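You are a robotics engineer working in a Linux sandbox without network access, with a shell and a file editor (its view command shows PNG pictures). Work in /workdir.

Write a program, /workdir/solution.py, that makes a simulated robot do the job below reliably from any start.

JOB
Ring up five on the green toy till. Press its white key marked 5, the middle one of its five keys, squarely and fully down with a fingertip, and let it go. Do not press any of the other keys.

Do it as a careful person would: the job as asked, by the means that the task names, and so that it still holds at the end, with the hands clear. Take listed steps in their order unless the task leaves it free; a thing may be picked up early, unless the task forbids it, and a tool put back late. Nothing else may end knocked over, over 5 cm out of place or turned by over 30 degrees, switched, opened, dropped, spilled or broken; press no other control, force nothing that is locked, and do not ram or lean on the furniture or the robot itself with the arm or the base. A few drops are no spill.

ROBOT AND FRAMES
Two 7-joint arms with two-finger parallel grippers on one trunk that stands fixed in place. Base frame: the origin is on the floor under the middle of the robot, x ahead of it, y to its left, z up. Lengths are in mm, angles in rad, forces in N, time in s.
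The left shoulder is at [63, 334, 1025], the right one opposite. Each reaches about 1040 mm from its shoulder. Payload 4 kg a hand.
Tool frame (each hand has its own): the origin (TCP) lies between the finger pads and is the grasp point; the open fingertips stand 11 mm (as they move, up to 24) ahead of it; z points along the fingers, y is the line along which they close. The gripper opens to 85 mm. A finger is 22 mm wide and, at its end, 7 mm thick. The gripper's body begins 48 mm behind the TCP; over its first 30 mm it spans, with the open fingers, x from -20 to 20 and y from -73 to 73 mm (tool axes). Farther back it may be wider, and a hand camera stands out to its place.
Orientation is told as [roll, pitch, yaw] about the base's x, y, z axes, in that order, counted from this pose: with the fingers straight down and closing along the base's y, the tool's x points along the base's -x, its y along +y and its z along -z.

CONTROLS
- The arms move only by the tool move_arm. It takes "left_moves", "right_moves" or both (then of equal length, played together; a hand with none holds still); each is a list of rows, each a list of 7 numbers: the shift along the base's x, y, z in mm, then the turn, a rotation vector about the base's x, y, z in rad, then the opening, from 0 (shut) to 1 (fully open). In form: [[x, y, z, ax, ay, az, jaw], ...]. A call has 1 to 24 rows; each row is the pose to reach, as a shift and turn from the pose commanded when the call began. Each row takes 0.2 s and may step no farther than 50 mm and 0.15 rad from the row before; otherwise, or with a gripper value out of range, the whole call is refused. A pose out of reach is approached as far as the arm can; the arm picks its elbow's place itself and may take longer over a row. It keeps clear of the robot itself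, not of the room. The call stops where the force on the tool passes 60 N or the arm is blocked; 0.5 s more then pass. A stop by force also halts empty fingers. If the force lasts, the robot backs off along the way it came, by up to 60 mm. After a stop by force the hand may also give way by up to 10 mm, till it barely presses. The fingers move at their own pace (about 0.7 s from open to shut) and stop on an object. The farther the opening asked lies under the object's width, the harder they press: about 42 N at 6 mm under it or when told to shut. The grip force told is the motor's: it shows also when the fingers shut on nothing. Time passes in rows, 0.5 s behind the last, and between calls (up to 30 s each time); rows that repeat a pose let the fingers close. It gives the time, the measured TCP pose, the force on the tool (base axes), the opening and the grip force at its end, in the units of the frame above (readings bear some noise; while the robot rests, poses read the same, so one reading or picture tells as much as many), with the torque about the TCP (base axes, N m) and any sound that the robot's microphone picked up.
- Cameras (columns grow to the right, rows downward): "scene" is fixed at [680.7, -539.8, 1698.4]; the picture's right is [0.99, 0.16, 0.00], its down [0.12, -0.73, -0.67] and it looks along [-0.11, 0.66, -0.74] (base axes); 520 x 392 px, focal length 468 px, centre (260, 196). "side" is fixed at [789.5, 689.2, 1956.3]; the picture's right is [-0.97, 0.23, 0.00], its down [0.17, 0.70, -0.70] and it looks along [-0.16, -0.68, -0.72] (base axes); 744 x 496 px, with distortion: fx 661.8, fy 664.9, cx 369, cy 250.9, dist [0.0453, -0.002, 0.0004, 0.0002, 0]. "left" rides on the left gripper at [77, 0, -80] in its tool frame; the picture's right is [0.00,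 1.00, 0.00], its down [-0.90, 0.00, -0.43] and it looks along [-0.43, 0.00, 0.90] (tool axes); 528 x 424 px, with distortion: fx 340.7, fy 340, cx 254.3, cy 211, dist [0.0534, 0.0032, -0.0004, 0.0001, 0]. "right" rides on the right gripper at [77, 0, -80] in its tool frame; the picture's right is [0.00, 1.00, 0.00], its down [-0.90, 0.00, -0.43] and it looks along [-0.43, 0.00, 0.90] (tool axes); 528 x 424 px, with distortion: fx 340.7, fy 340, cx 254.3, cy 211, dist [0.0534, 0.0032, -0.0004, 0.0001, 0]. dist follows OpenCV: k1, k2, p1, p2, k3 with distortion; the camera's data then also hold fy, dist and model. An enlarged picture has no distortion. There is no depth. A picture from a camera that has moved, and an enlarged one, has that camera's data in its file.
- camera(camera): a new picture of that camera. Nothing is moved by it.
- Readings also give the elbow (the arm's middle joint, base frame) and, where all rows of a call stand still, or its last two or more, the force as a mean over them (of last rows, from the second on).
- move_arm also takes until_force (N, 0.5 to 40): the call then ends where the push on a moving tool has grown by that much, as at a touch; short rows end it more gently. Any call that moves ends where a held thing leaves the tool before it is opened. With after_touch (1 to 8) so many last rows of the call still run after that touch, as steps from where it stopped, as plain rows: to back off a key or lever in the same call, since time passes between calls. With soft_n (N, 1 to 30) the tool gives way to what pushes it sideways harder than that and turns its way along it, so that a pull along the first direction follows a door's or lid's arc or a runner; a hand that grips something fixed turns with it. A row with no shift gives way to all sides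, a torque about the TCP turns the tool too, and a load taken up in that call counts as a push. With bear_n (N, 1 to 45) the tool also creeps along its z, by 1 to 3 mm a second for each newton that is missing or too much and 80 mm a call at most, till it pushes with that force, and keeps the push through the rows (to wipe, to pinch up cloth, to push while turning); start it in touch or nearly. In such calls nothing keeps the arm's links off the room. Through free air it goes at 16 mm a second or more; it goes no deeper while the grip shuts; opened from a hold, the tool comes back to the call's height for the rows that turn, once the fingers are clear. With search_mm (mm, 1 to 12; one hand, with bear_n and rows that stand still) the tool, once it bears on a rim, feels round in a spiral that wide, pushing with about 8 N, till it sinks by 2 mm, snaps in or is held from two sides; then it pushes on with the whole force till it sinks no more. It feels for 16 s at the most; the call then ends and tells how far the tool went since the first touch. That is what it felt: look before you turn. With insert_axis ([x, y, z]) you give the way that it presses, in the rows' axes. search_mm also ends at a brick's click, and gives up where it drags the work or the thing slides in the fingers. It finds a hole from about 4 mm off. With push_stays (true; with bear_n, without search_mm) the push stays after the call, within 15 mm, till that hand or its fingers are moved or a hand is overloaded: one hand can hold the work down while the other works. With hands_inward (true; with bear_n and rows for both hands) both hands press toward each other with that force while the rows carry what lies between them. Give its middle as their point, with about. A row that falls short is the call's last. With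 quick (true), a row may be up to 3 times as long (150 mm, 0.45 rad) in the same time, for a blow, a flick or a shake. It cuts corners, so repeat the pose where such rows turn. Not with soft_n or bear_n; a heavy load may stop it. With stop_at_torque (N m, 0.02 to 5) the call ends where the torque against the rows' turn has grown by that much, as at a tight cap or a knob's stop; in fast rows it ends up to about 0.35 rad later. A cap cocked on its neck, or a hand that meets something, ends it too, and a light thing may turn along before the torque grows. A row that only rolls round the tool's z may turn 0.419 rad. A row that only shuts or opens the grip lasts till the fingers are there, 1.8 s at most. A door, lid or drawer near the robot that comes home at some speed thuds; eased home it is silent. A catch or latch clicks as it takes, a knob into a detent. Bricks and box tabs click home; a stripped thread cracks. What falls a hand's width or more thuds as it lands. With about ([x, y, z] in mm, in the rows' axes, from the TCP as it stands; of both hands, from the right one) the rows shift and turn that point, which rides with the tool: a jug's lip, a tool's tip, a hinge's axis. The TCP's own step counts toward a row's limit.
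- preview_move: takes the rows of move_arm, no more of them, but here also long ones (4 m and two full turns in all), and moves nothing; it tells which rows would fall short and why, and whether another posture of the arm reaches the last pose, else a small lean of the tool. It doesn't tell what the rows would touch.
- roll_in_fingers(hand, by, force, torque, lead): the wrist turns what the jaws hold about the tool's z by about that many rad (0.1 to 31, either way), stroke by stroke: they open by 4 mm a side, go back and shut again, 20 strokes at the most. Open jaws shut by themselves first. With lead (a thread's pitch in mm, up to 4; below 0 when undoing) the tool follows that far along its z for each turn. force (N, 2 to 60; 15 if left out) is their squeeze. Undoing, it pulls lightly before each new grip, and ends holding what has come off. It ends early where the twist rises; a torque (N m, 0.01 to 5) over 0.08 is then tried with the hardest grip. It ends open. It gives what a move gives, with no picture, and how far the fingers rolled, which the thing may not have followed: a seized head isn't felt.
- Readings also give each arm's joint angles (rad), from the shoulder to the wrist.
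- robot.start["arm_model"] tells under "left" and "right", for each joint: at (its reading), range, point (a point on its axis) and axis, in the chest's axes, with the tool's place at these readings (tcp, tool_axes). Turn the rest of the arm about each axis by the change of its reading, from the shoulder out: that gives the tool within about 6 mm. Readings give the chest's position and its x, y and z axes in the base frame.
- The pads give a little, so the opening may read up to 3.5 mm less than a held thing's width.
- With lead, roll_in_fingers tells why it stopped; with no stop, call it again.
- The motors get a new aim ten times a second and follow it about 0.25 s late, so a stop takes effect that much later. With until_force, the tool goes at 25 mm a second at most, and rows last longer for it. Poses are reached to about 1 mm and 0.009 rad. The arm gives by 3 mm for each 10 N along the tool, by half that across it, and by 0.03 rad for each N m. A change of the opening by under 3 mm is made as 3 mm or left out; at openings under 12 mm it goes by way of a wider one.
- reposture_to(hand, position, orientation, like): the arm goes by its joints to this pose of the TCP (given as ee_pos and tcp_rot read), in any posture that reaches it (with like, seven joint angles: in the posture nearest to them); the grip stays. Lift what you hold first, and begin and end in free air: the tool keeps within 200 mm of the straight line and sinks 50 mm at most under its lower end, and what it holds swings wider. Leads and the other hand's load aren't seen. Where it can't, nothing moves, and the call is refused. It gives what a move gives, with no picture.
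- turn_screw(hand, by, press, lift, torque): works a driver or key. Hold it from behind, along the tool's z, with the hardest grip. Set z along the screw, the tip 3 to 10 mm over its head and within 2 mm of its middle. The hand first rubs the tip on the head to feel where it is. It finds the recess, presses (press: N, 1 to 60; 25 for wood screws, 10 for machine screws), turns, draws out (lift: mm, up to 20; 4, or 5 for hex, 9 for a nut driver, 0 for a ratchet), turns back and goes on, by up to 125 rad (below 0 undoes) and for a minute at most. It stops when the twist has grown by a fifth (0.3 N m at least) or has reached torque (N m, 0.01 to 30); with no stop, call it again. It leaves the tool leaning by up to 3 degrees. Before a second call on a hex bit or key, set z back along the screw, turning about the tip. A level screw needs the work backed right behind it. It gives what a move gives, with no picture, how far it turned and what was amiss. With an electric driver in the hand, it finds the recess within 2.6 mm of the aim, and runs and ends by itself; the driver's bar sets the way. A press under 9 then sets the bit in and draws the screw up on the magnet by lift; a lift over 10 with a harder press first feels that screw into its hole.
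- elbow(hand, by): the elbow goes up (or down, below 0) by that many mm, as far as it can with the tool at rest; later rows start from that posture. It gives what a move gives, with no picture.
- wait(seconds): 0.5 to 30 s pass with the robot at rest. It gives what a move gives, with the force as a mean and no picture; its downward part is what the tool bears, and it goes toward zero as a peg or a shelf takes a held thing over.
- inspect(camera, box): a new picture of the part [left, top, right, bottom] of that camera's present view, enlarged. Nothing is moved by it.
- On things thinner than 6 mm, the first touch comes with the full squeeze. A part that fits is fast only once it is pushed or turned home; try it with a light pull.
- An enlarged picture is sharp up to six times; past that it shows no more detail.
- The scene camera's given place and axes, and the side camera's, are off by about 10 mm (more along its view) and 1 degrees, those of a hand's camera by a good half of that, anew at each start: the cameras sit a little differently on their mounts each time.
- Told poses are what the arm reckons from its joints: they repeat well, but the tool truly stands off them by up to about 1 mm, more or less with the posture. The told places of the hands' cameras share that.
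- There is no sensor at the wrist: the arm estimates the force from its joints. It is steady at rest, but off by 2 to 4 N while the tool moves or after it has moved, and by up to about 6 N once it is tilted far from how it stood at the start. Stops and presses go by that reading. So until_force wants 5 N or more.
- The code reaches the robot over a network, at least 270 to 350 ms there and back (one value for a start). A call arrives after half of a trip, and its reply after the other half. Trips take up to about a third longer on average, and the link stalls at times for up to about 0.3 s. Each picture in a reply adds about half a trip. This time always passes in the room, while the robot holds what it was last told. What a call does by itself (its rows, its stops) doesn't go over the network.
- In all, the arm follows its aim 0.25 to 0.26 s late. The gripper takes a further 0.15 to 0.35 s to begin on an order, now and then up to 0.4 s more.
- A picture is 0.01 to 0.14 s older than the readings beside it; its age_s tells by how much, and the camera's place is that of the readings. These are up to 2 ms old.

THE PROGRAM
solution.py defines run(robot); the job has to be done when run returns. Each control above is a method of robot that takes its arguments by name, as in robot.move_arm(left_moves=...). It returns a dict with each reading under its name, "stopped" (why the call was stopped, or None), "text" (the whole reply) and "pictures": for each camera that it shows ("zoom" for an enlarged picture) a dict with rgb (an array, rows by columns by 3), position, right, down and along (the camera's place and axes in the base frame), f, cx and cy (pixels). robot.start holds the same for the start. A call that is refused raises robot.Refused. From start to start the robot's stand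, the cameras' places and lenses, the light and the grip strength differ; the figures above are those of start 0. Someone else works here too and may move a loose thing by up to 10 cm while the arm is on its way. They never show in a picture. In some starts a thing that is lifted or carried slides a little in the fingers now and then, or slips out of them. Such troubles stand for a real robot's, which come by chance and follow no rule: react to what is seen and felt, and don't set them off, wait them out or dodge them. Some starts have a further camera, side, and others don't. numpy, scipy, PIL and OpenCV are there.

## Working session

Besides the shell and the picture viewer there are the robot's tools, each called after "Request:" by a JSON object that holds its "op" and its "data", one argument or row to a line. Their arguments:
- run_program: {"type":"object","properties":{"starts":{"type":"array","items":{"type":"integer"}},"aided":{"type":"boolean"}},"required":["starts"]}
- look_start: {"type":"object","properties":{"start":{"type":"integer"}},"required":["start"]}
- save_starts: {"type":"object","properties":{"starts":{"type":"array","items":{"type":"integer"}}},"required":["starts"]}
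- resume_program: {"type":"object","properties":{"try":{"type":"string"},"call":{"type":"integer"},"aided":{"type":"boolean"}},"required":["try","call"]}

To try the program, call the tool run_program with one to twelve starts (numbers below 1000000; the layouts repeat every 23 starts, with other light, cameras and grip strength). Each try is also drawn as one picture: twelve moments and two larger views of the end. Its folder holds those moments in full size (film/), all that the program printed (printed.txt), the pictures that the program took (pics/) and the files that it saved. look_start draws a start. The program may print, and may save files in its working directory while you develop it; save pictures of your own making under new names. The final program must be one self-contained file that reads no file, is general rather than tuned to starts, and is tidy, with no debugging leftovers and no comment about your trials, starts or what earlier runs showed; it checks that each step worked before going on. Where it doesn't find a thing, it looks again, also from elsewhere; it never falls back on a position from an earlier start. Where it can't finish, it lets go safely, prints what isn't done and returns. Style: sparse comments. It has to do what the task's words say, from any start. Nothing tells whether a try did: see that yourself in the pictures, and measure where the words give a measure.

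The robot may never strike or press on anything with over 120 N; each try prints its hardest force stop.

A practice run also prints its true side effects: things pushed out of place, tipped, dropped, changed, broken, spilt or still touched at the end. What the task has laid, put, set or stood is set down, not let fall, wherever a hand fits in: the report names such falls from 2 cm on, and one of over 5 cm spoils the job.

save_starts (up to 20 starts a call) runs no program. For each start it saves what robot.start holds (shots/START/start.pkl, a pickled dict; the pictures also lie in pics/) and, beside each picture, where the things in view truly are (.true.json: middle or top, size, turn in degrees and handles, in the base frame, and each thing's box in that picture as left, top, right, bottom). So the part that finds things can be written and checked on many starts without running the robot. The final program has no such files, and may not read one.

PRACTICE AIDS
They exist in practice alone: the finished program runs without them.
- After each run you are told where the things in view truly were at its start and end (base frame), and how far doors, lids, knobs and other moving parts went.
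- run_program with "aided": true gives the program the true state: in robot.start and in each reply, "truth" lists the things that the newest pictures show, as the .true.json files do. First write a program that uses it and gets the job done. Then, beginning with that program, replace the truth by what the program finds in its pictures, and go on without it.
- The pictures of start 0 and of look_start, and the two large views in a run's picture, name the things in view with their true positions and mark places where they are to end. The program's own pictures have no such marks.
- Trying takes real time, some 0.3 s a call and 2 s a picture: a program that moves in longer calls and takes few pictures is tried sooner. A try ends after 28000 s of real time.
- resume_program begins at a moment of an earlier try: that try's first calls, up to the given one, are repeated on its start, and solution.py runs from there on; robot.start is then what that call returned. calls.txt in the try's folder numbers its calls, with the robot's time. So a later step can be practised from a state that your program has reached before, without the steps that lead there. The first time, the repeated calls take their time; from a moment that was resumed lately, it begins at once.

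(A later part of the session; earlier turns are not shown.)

View /workdir/m0.png

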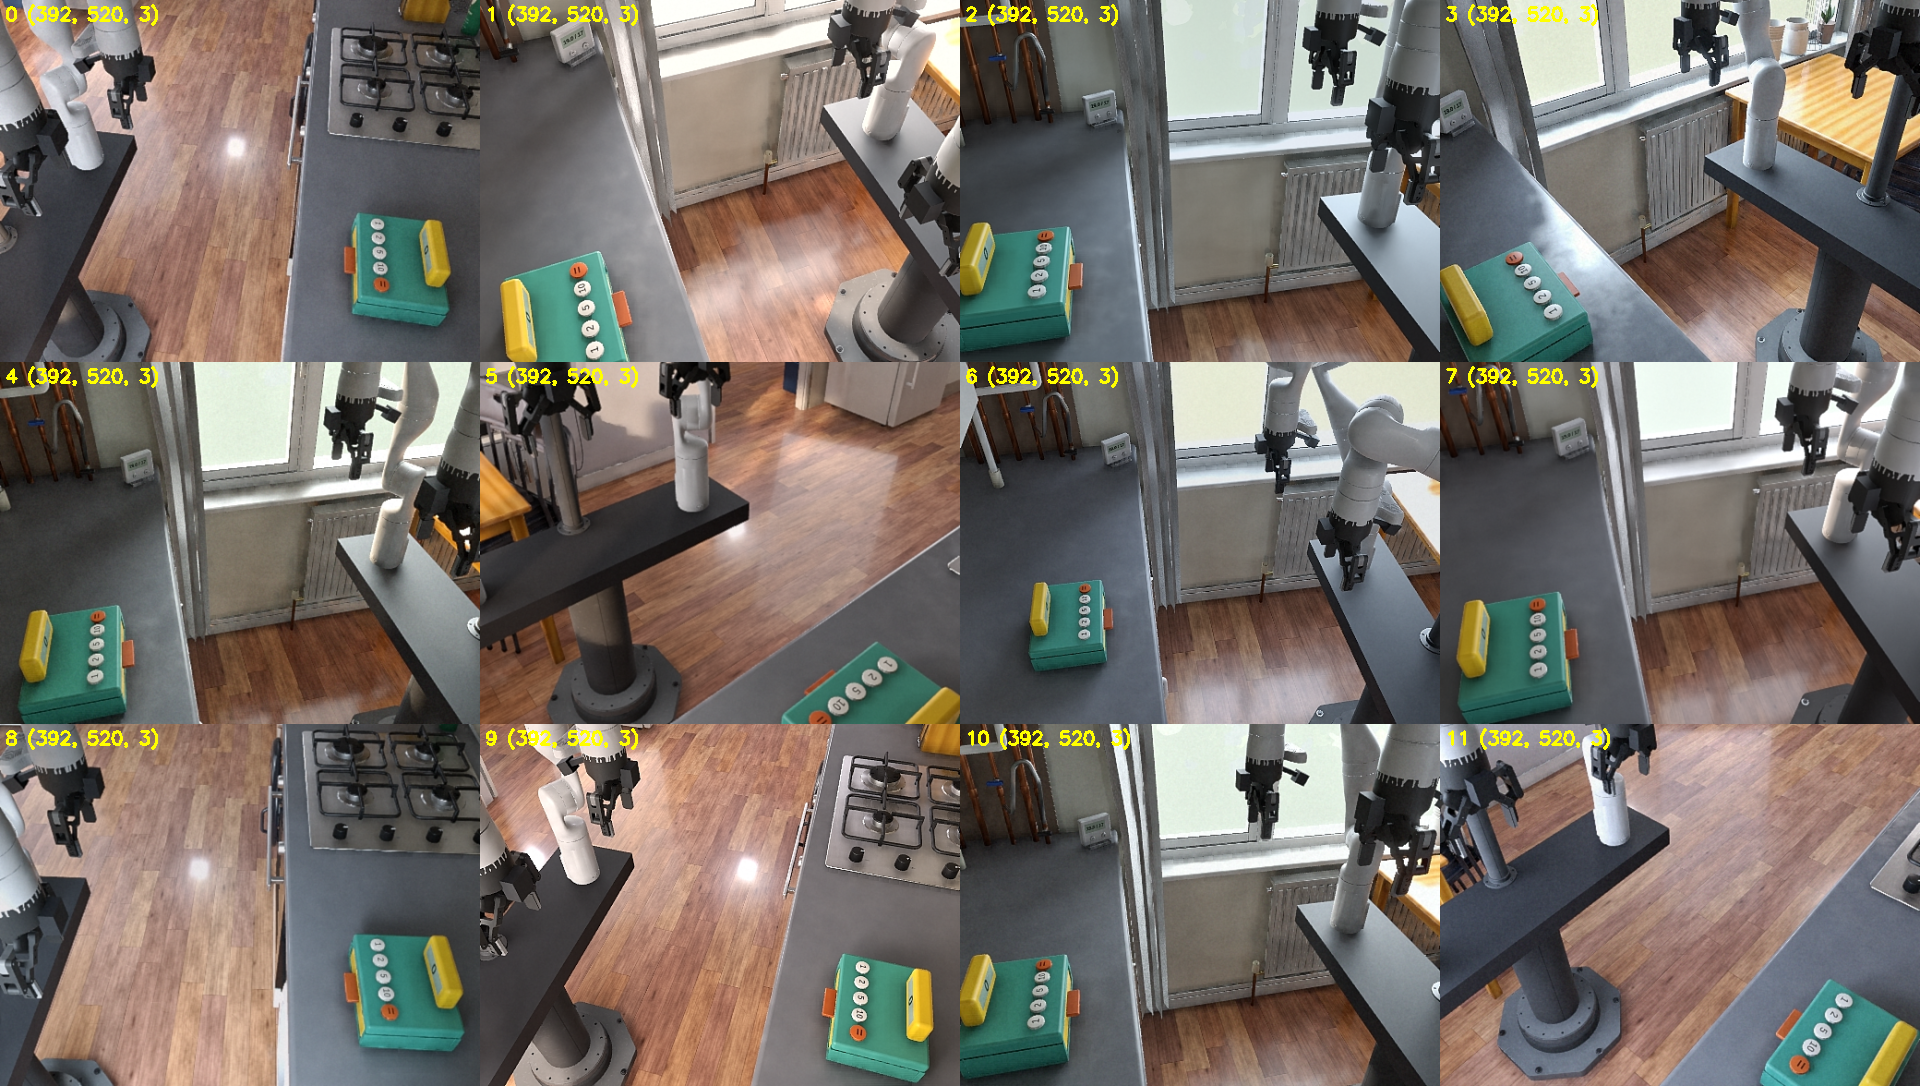

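View /workdir/m1.png

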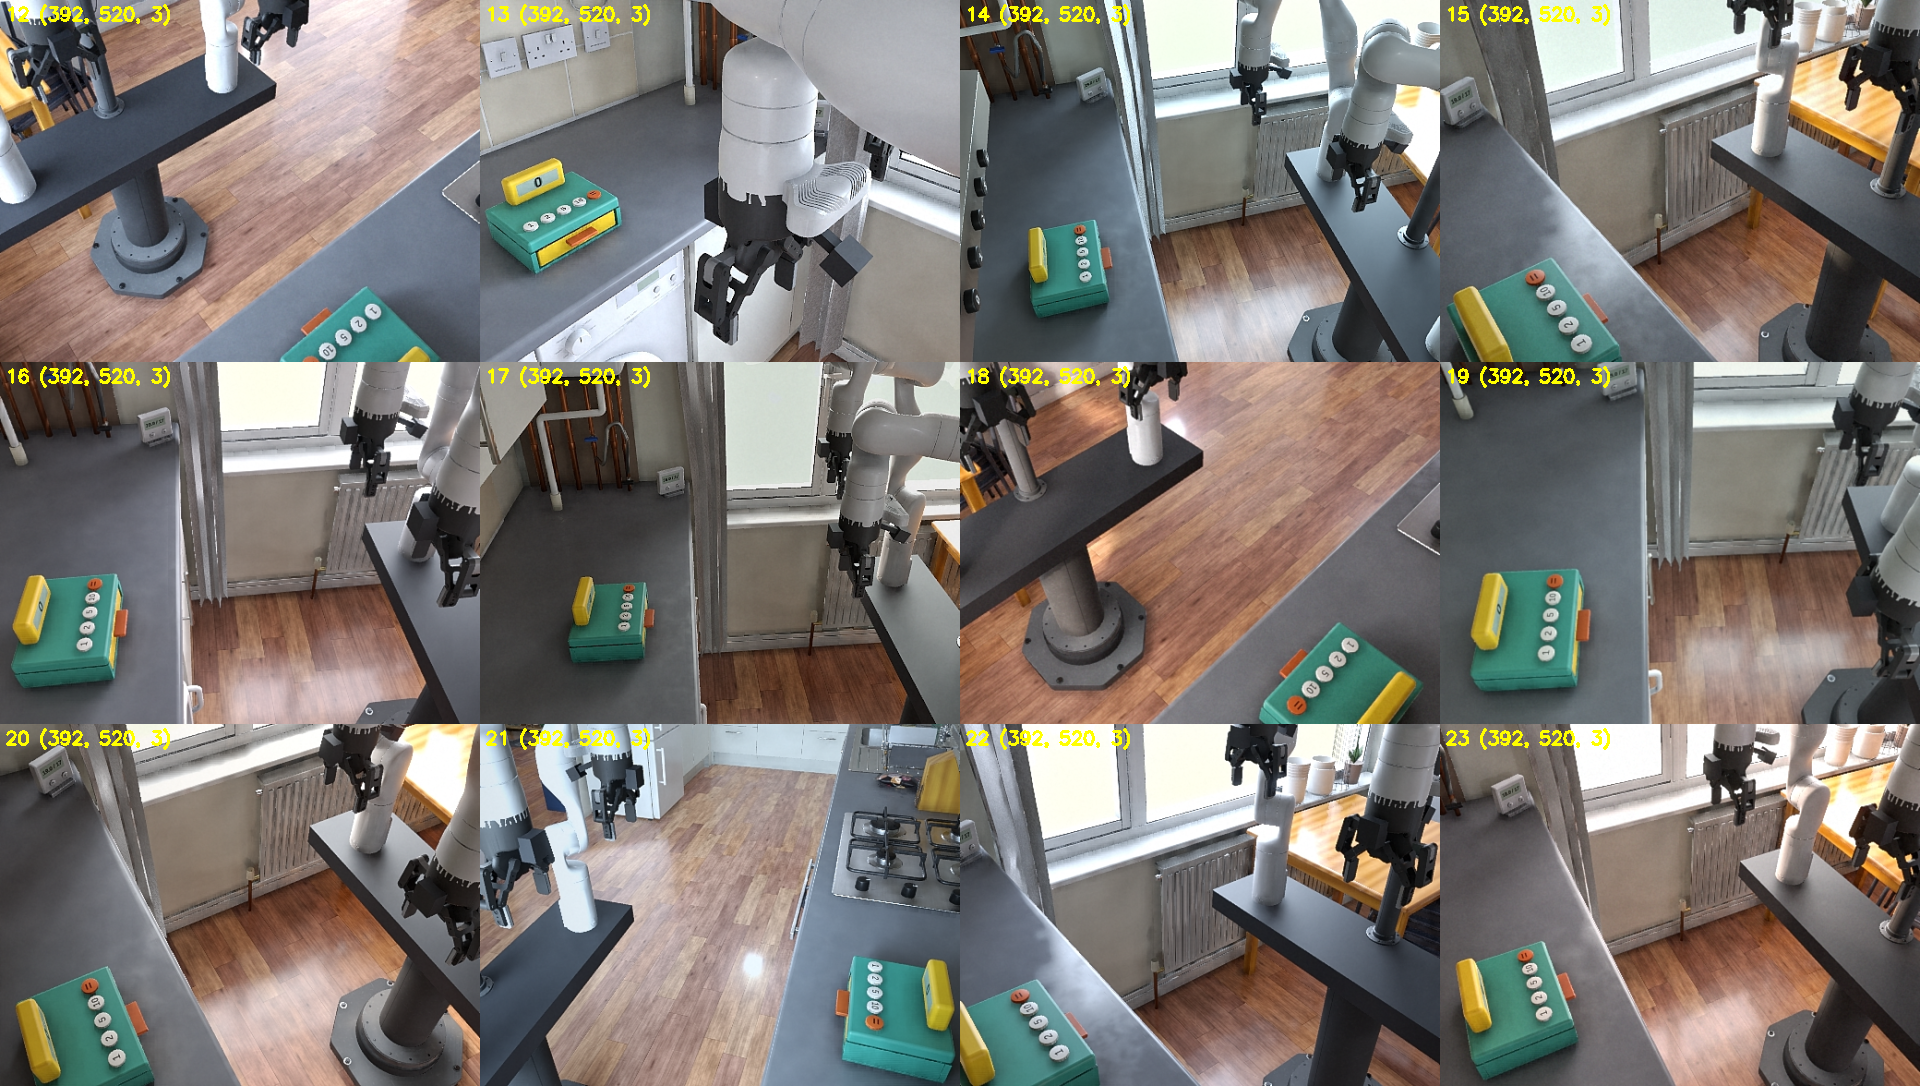

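```bash
cd /workdir; cat > solution.py <<'E'
import numpy as np, pickle
from scipy.spatial.transform import Rotation as Rot
R0=np.diag([-1.,1,-1])
def pose(r,h): return np.array(r[h+'_ee_pos'],float), Rot.from_euler('xyz',r[h+'_tcp_rot']).as_matrix()@R0
def att(az,tilt,roll=0):
    z=np.array([np.sin(tilt)*np.cos(az),np.sin(tilt)*np.sin(az),-np.cos(tilt)])
    y=np.array([np.sin(az),-np.cos(az),0])
    return np.column_stack([np.cross(y,z),y,z])@Rot.from_rotvec([0,0,roll]).as_matrix()
def run(robot):
    r=robot.start
    key=np.array(r['truth'][0]['handles'][0]) if isinstance(r['truth'],list) else np.array(r['truth']['things'][0]['handles'][0])
    h='right' if key[1]<=0 else 'left'
    sh=np.array([63,-334 if h=='right' else 334,1025])
    az=np.arctan2(*(key-sh)[1::-1])
    def go(p,R,jaw=0):
        nonlocal r
        p0,Ra=pose(r,h)
        d=p-p0; w=Rot.from_matrix(R@Ra.T).as_rotvec()
        n=int(max(np.linalg.norm(d)/40,np.linalg.norm(w)/0.13,2))+1
        rows=[[*(d*k/n),*(w*k/n),jaw] for k in range(1,n+1)]
        r=robot.move_arm(**{h+'_moves':[[float(v) for v in x] for x in rows]})
        print(r['text'], list(r.get('pictures',{})), '\nERR',pose(r,h)[0]-p,'\n')
    u=np.array([np.cos(az),np.sin(az),0])
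    p0,_=pose(r,h)
    go(np.array([500,p0[1],1200]),att(az,0))
    go(key-110*u+[0,0,160],att(az,np.radians(45)))
    c=robot.camera(camera=h); print(c['text'])
    p0,Ra=pose(r,h)
    for t in (25,30,33,36,39,42,45):
        for dz in (10,40):
            w=Rot.from_matrix(att(az,np.radians(t))@Ra.T).as_rotvec()
            pv=robot.preview_move(**{h+'_moves':[[float(v) for v in [*(key+[0,0,dz]-p0),*w,0]]]})
            print(t,dz,{k:v for k,v in pv.items() if k!='truth'})
    go(key-20*u+[0,0,90],att(az,np.radians(45)))
    robot.camera(camera=h)
    go(key-10*u+[0,0,45],att(az,np.radians(45)))
    robot.camera(camera=h)
    robot.camera(camera='scene')
    robot.camera(camera='side')
    robot.inspect(camera='side',box=[150,280,330,420])
E
```

```text
(no output)
```

Request:
{"op": "run_program", "data": {
  "starts": [0],
  "aided": true
}}

```text
start 0: the program ran to its end; ended at 20 s after 24 calls; force stops 0; side effects: none; picture: runs/003_start0/film.png
truly, at the start (base frame, mm): toy till five key middle [880.0, -50.0, 993.0], slid to -0.0 (shut 0.0, open 2.0)
truly, at the end (base frame, mm): toy till five key middle [880.0, -50.0, 993.0], slid to -0.0 (shut 0.0, open 2.0); toy till ten key middle [880.0, -85.0, 993.0], slid to -0.0 (shut 0.0, open 2.0); toy till two key middle [880.0, -15.0, 993.0], slid to -0.0 (shut 0.0, open 2.0); toy till sale key middle [880.0, -120.0, 993.0], slid to -0.0 (shut 0.0, open 2.0); toy till one key middle [880.0, 20.0, 993.0], slid to -0.0 (shut 0.0, open 2.0); toy till middle [920.0, -50.0, 982.0], turned -90.0 degrees; toy till drawer middle [909.0, -50.0, 937.0], slid to 0.0 (shut 0.0, open 100.0); washing machine program dial middle [764.0, 34.0, 785.0], turned to 0.0 degrees (shut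 0.0, open 315.0); washing machine soap drawer middle [835.0, 216.0, 771.0], slid to 0.0 (shut 0.0, open 180.0)
truly, parts that move: toy till five key slides from 0 (shut) to 2 (open) mm: -0 at the start, -0 to -0 on the way, -0 at the end; toy till sale key slides from 0 (shut) to 2 (open) mm: -0 at the start, -0 to -0 on the way, -0 at the end; toy till ten key slides from 0 (shut) to 2 (open) mm: -0 at the start, -0 to -0 on the way, -0 at the end; toy till two key slides from 0 (shut) to 2 (open) mm: -0 at the start, -0 to -0 on the way, -0 at the end; toy till one key slides from 0 (shut) to 2 (open) mm: -0 at the start, -0 to -0 on the way, -0 at the end; toy till drawer slides from 0 (shut) to 100 (open) mm: 0 at the start, 0 to 0 on the way, 0 at the end; washing machine program dial turns from 0 (shut) to 315 (open) degrees: 0 at the start, 0 to 0 on the way, 0 at the end; washing machine power button slides from 0 (shut) to 2 (open) mm: -0 at the start, -0 to -0 on the way, -0 at the end
e tool turned by [0.087, -0.244, 0.0] rad about the base axes)', 'pictures': {}}
36 10 {'stopped': None, 'text': 'every row is in reach', 'every row is in reach': '', 'pictures': {}}
36 40 {'stopped': None, 'text': 'every row is in reach', 'every row is in reach': '', 'pictures': {}}
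39 10 {'stopped': None, 'text': 'every row is in reach', 'every row is in reach': '', 'pictures': {}}
39 40 {'stopped': None, 'text': 'every row is in reach', 'every row is in reach': '', 'pictures': {}}
42 10 {'stopped': None, 'text': 'every row is in reach', 'every row is in reach': '', 'pictures': {}}
42 40 {'stopped': None, 'text': 'every row is in reach', 'every row is in reach': '', 'pictures': {}}
45 10 {'stopped': None, 'text': 'every row is in reach', 'every row is in reach': '', 'pictures': {}}
45 40 {'stopped': None, 'text': 'every row is in reach', 'every row is in reach': '', 'pictures': {}}
clock: 15.2
left_ee_pos: [362.2, 104.2, 1155.5]
left_tcp_rot: [0.0, 0.0, -0.002]
left_wrist_force: [0.5, 0.3, -0.5]
left_moment: [-0.1, 0.12, 0.11]
left_opening: 85.2
left_grasp_force: 0.0
left_joint angles: [0.579, 0.155, -0.075, 1.339, 0.012, 1.649, 2.492]
left_elbow: [117.1, 299.0, 1441.1]
right_ee_pos: [860.9, -56.3, 1085.4]
right_tcp_rot: [0.002, 0.786, -2.805]
right_wrist_force: [2.6, 2.2, -0.7]
right_moment: [-0.23, 0.37, 0.38]
right_opening: 0.0
right_grasp_force: 30.9
right_joint angles: [0.44, 0.845, 0.342, 0.744, -0.375, 0.805, 0.173]
right_elbow: [349.0, -200.0, 1302.1]
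right joints allow a turn about the tool's z of: [3.491, -3.142]
chest position: [-0.1, -0.1, 1024.8]
chest axes: [[1.0, 0.0, 0.0], [0.0, 1.0, 0.0], [0.0, 0.0, 1.0]] [] 
ERR [-0.20881664  0.26682506  0.4       ] 

clock: 18.0
left_ee_pos: [362.2, 104.2, 1155.5]
left_tcp_rot: [0.0, 0.0, -0.002]
left_wrist_force: [0.5, 0.2, -0.6]
left_moment: [-0.1, 0.13, 0.12]
left_opening: 85.2
left_grasp_force: 0.2
left_joint angles: [0.578, 0.154, -0.075, 1.339, 0.012, 1.649, 2.492]
left_elbow: [117.1, 299.0, 1441.1]
right_ee_pos: [870.9, -52.9, 1040.2]
right_tcp_rot: [0.002, 0.786, -2.805]
right_wrist_force: [1.6, 3.4, -0.2]
right_moment: [-0.47, 0.18, 0.2]
right_opening: 0.0
right_grasp_force: 30.8
right_joint angles: [0.438, 0.888, 0.319, 0.799, -0.386, 0.705, 0.195]
right_elbow: [359.2, -195.9, 1288.1]
right joints allow a turn about the tool's z of: [3.491, -3.316]
chest position: [-0.1, -0.1, 1024.8]
chest axes: [[1.0, 0.0, 0.0], [0.0, 1.0, 0.0], [0.0, 0.0, 1.0]] [] 
ERR [0.34559168 0.38341253 0.2       ]
```

```bash
cd /workdir; ls runs/003_start0 runs/003_start0/pics; grep -E "^[0-9]+ [0-9]+ " runs/003_start0/printed.txt | cut -c1-330; grep -E "right_|ERR|clock" runs/003_start0/printed.txt | head -30
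```

```text
runs/003_start0:
calls.txt
film
film.png
pics
printed.txt
solution.py

runs/003_start0/pics:
000_left.json
000_left.png
000_right.json
000_right.png
000_scene.json
000_scene.png
000_side.json
000_side.png
004_right.json
004_right.png
021_right.json
021_right.png
024_right.json
024_right.png
025_scene.json
025_scene.png
026_side.json
026_side.png
027_zoom.json
027_zoom.png
25 10 {'stopped': None, 'text': 'right hand would fall short: row 1 (row 1: joint 4 at its end (1 is at the shoulder); short by 51.0 mm and 0.105 rad; no clear posture reaches the last pose from here; it does with the tool turned by [0.175, -0.489, 0.0] rad about the base axes)', 'right hand would fall short': 'row 1 (row 1: joi
25 40 {'stopped': None, 'text': 'right hand would fall short: row 1 (row 1: joint 4 at its end (1 is at the shoulder); short by 52.0 mm and 0.122 rad; no clear posture reaches the last pose from here; it does with the tool turned by [0.175, -0.489, 0.0] rad about the base axes)', 'right hand would fall short': 'row 1 (row 1: joi
30 10 {'stopped': None, 'text': 'right hand would fall short: row 1 (row 1: joint 4 at its end (1 is at the shoulder); short by 22.0 mm and 0.035 rad; no clear posture reaches the last pose from here; it does with the tool turned by [0.087, -0.244, 0.0] rad about the base axes)', 'right hand would fall short': 'row 1 (row 1: joi
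30 40 {'stopped': None, 'text': 'right hand would fall short: row 1 (row 1: joint 4 at its end (1 is at the shoulder); short by 31.0 mm and 0.052 rad; no clear posture reaches the last pose from here; it does with the tool turned by [0.419, -0.244, 0.192] rad about the base axes)', 'right hand would fall short': 'row 1 (row 1: j
33 10 {'stopped': None, 'text': 'every row is in reach', 'every row is in reach': '', 'pictures': {}}
33 40 {'stopped': None, 'text': 'right hand would fall short: row 1 (row 1: joint 4 at its end (1 is at the shoulder); short by 11.0 mm and 0.017 rad; no clear posture reaches the last pose from here; it does with the tool turned by [0.087, -0.244, 0.0] rad about the base axes)', 'right hand would fall short': 'row 1 (row 1: joi
36 10 {'stopped': None, 'text': 'every row is in reach', 'every row is in reach': '', 'pictures': {}}
36 40 {'stopped': None, 'text': 'every row is in reach', 'every row is in reach': '', 'pictures': {}}
39 10 {'stopped': None, 'text': 'every row is in reach', 'every row is in reach': '', 'pictures': {}}
39 40 {'stopped': None, 'text': 'every row is in reach', 'every row is in reach': '', 'pictures': {}}
42 10 {'stopped': None, 'text': 'every row is in reach', 'every row is in reach': '', 'pictures': {}}
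42 40 {'stopped': None, 'text': 'every row is in reach', 'every row is in reach': '', 'pictures': {}}
45 10 {'stopped': None, 'text': 'every row is in reach', 'every row is in reach': '', 'pictures': {}}
45 40 {'stopped': None, 'text': 'every row is in reach', 'every row is in reach': '', 'pictures': {}}
clock: 5.1
right_ee_pos: [500.2, -173.8, 1199.5]
right_tcp_rot: [0.0, -0.002, -2.807]
right_wrist_force: [1.2, 0.3, -0.4]
right_moment: [-0.01, 0.13, 0.01]
right_opening: 0.0
right_grasp_force: 30.1
right_joint angles: [0.548, 0.419, 0.421, 0.848, -0.176, 1.902, 0.117]
right_elbow: [211.0, -245.2, 1407.9]
ERR [ 0.2  0.2 -0.5] 
clock: 7.7
right_ee_pos: [775.8, -86.5, 1155.8]
right_tcp_rot: [0.0, 0.784, -2.806]
right_wrist_force: [3.2, 2.4, -0.2]
right_moment: [-0.33, 0.33, 0.21]
right_opening: 0.0
right_grasp_force: 30.4
right_joint angles: [0.508, 0.567, 0.37, 1.042, -0.34, 0.791, 0.206]
right_elbow: [262.0, -223.9, 1378.0]
ERR [-0.29849153 -0.38246217  0.8       ] 
clock: 15.2
right_ee_pos: [860.9, -56.3, 1085.4]
right_tcp_rot: [0.002, 0.786, -2.805]
right_wrist_force: [2.6, 2.2, -0.7]
right_moment: [-0.23, 0.37, 0.38]
right_opening: 0.0
right_grasp_force: 30.9
right_joint angles: [0.44, 0.845, 0.342, 0.744, -0.375, 0.805, 0.173]
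right_elbow: [349.0, -200.0, 1302.1]
ERR [-0.20881664  0.26682506  0.4       ] 
```

View /workdir/runs/003_start0/film.png

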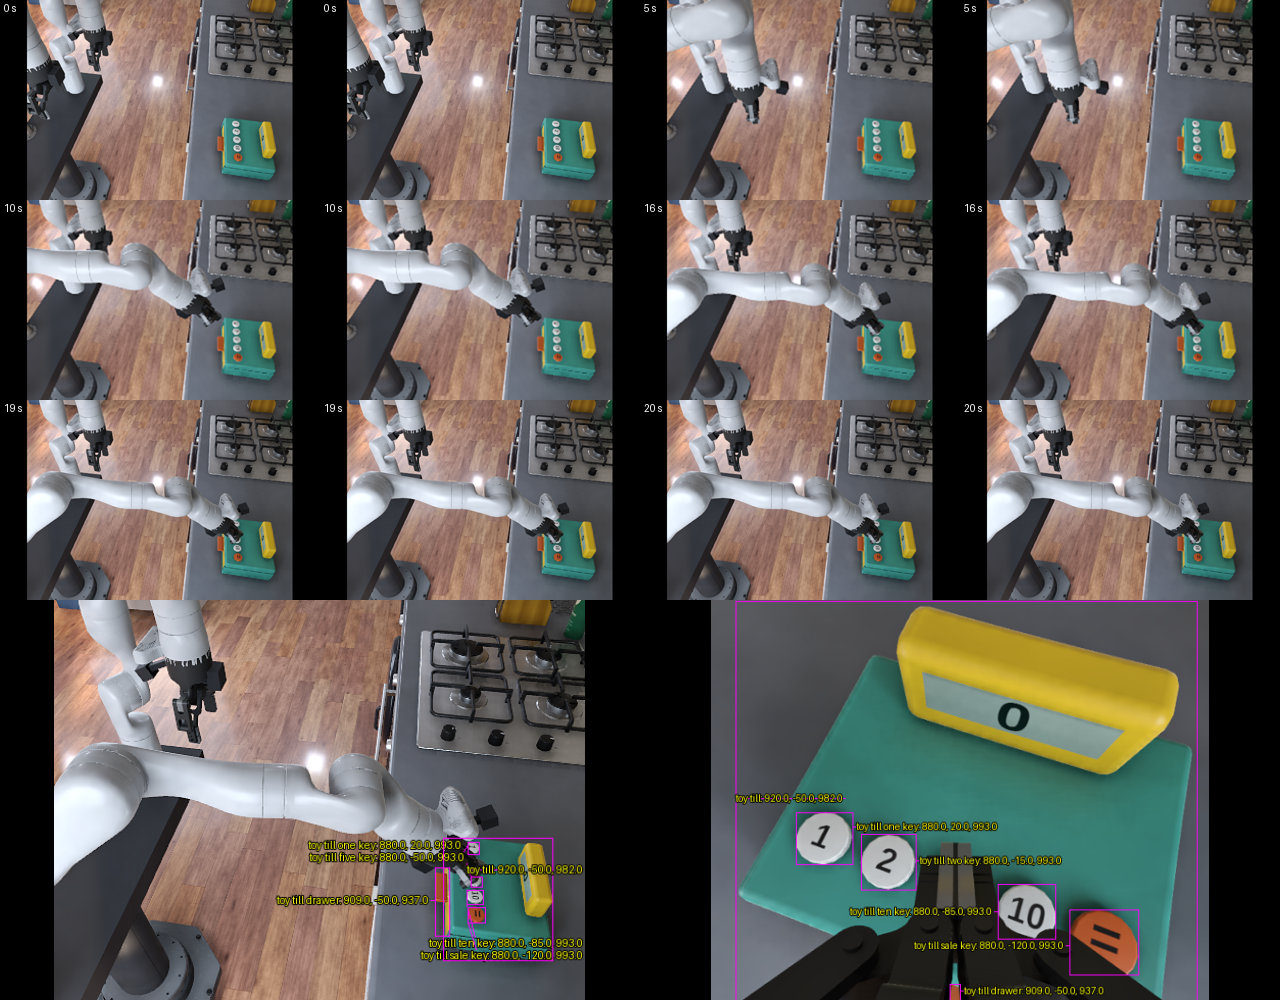

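```bash
cd /workdir; python3 - <<'E'
import cv2,numpy as np
d='runs/003_start0/pics/'
ims=[cv2.imread(d+f'{n}_right.png') for n in ('004','021','024')]
z=cv2.imread(d+'027_zoom.png'); z=cv2.resize(z,(528,424))
cv2.imwrite('m0.png',cv2.resize(np.vstack([np.hstack(ims[:2]),np.hstack([ims[2],z])]),None,fx=1.5,fy=1.5,interpolation=cv2.INTER_CUBIC))
E
cat runs/003_start0/pics/024_right.json runs/003_start0/pics/027_zoom.json; cat runs/003_start0/calls.txt | cut -c1-150
```

```text
{"position": [869.6, -54.1, 1150.9], "right": [0.3276, -0.9448, 0.0017], "down": [-0.8904, -0.3093, -0.3339], "along": [0.316, 0.1078, -0.9426], "f": 340.7, "cx": 254.3, "cy": 211.0, "fy": 340.0, "dist": [0.0534, 0.0032, -0.0004, 0.0001, 0], "model": "radial", "age_s": 0.016}{"position": [789.5, 689.2, 1956.3], "right": [-0.9727, 0.232, 0.0], "down": [0.1664, 0.6974, -0.6971], "along": [-0.1618, -0.6781, -0.717], "f": 2383.5, "cx": 834.3, "cy": -103.9, "age_s": 0.047}1 5.1 s move_arm
2 7.7 s move_arm
3 8.1 s camera
4 8.6 s preview_move
5 8.9 s preview_move
6 9.2 s preview_move
7 9.6 s preview_move
8 9.9 s preview_move
9 10.2 s preview_move
10 10.6 s preview_move
11 11.0 s preview_move
12 11.3 s preview_move
13 11.7 s preview_move
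14 12.1 s preview_move
15 12.4 s preview_move
16 12.7 s preview_move
17 13.0 s preview_move
18 15.2 s move_arm
19 15.6 s camera
20 18.0 s move_arm
21 18.3 s camera
22 18.8 s camera
23 19.3 s camera
24 19.8 s inspect
```

View /workdir/m0.png

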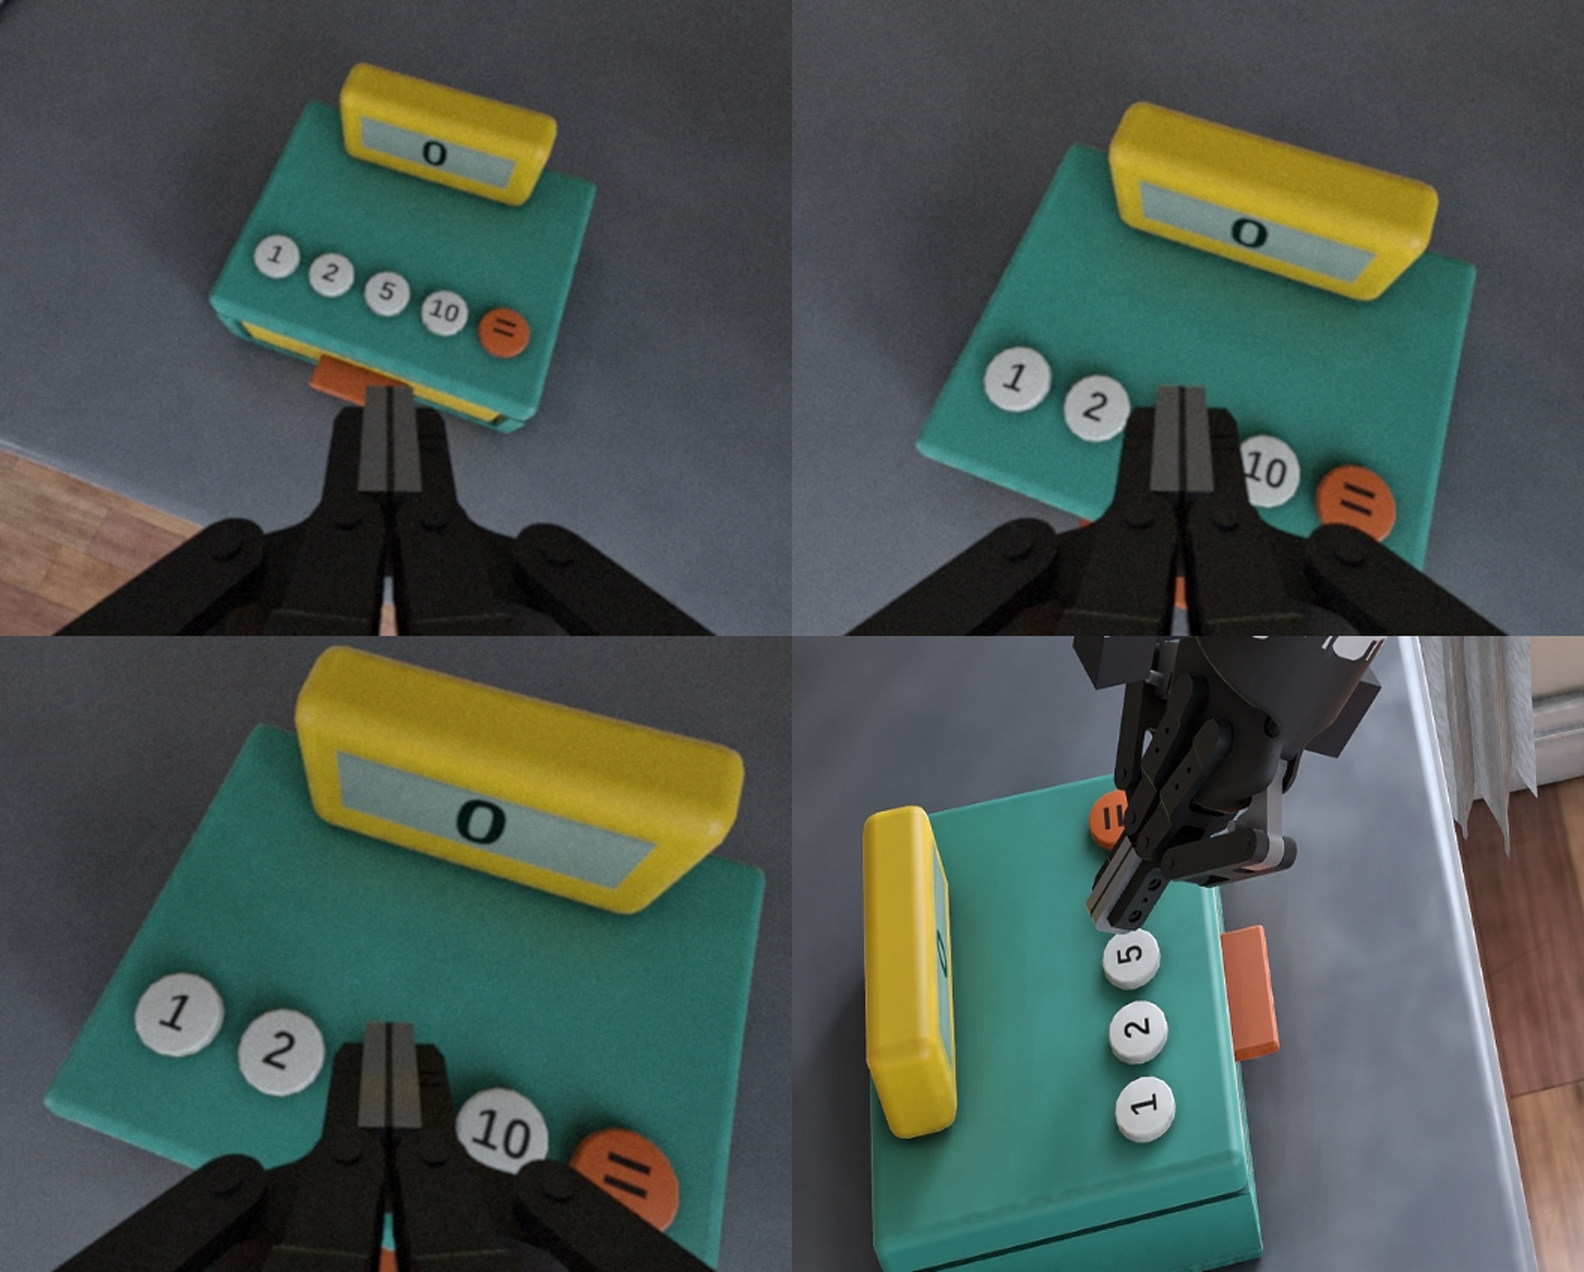

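```bash
cd /workdir; cat > solution.py <<'E'
import numpy as np, pickle
from scipy.spatial.transform import Rotation as Rot
R0=np.diag([-1.,1,-1])
def pose(r,h): return np.array(r[h+'_ee_pos'],float), Rot.from_euler('xyz',r[h+'_tcp_rot']).as_matrix()@R0
def att(az,tilt,roll=0):
    z=np.array([np.sin(tilt)*np.cos(az),np.sin(tilt)*np.sin(az),-np.cos(tilt)])
    y=np.array([np.sin(az),-np.cos(az),0])
    return np.column_stack([np.cross(y,z),y,z])@Rot.from_rotvec([0,0,roll]).as_matrix()
def things(r):
    t=r['truth']; return t if isinstance(t,list) else t['things']
def run(robot):
    r=robot.start
    key=np.array([t for t in things(r) if 'five' in t['name']][0]['handles'][0])
    h='right' if key[1]<=0 else 'left'
    sh=np.array([63,-334 if h=='right' else 334,1025])
    az=np.arctan2(*(key-sh)[1::-1])
    log=[]
    def go(p,R,jaw=0,hold=0):
        nonlocal r
        p0,Ra=pose(r,h)
        d=p-p0; w=Rot.from_matrix(R@Ra.T).as_rotvec()
        n=int(max(np.linalg.norm(d)/40,np.linalg.norm(w)/0.13,1))+1
        rows=[[*(d*k/n),*(w*k/n),jaw] for k in range(1,n+1)]
        rows+=rows[-1:]*hold
        r=robot.move_arm(**{h+'_moves':[[float(v) for v in x] for x in rows]})
        print('ERR',np.round(pose(r,h)[0]-p,1),r['stopped'],r[h+'_joint angles'])
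    u=np.array([np.cos(az),np.sin(az),0])
    p0,_=pose(r,h)
    go(np.array([500,p0[1],1200]),att(az,0))
    A=np.array([-0.43,0,0.903]); D=np.array([-0.903,0,-0.43]); C=np.array([77,0,-80.])
    def view(dist,tilt,roll,daz=0,v=-0.1,uu=0):
        R=att(az+daz,np.radians(tilt),np.radians(roll))
        ray=A+v*D+uu*np.array([0,1,0]); ray/=np.linalg.norm(ray)
        go(key-R@(C+dist*ray),R,hold=1)
        c=robot.camera(camera=h); log.append(c)
    view(270,45,0)
    view(200,45,45)
    view(200,45,-45)
    view(200,65,0)
    view(200,45,80)
    view(200,45,0,v=-0.35)
    view(200,45,-80)
    view(170,42,0,v=0)
    view(170,40,0,v=-0.2)
    pickle.dump((h,key,log),open('views.pkl','wb'))
    t=40
    R=att(az,np.radians(t))
    tip=R@np.array([-11,0,24.])
    go(key-tip+[0,0,25],R)
    go(key-tip+[0,0,3],R,hold=2)
    for k in range(16):
        r=robot.move_arm(**{h+'_moves':[[0,0,-0.7,0,0,0,0]]*3})
        c=robot.inspect(camera='scene',box=[0,0,519,391]) if 0 else None
        print(k,np.round(pose(r,h)[0]+tip-key,1),r[h+'_wrist_force'],r[h+'_moment'],[(t['name'][9:],t.get('now')) for t in things(r) if 'five' in t['name']],[l for l in r['text'].split('\n') if not l.startswith(('left','right','chest','clock'))])
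        if r[h+'_wrist_force'][2]>18: break
    robot.camera(camera=h)
    r=robot.move_arm(**{h+'_moves':[[0,0,10,0,0,0,0],[0,0,25,0,0,0,0]]})
    print(r['text'])
    view(200,45,0)
E
```

```text
(no output)
```

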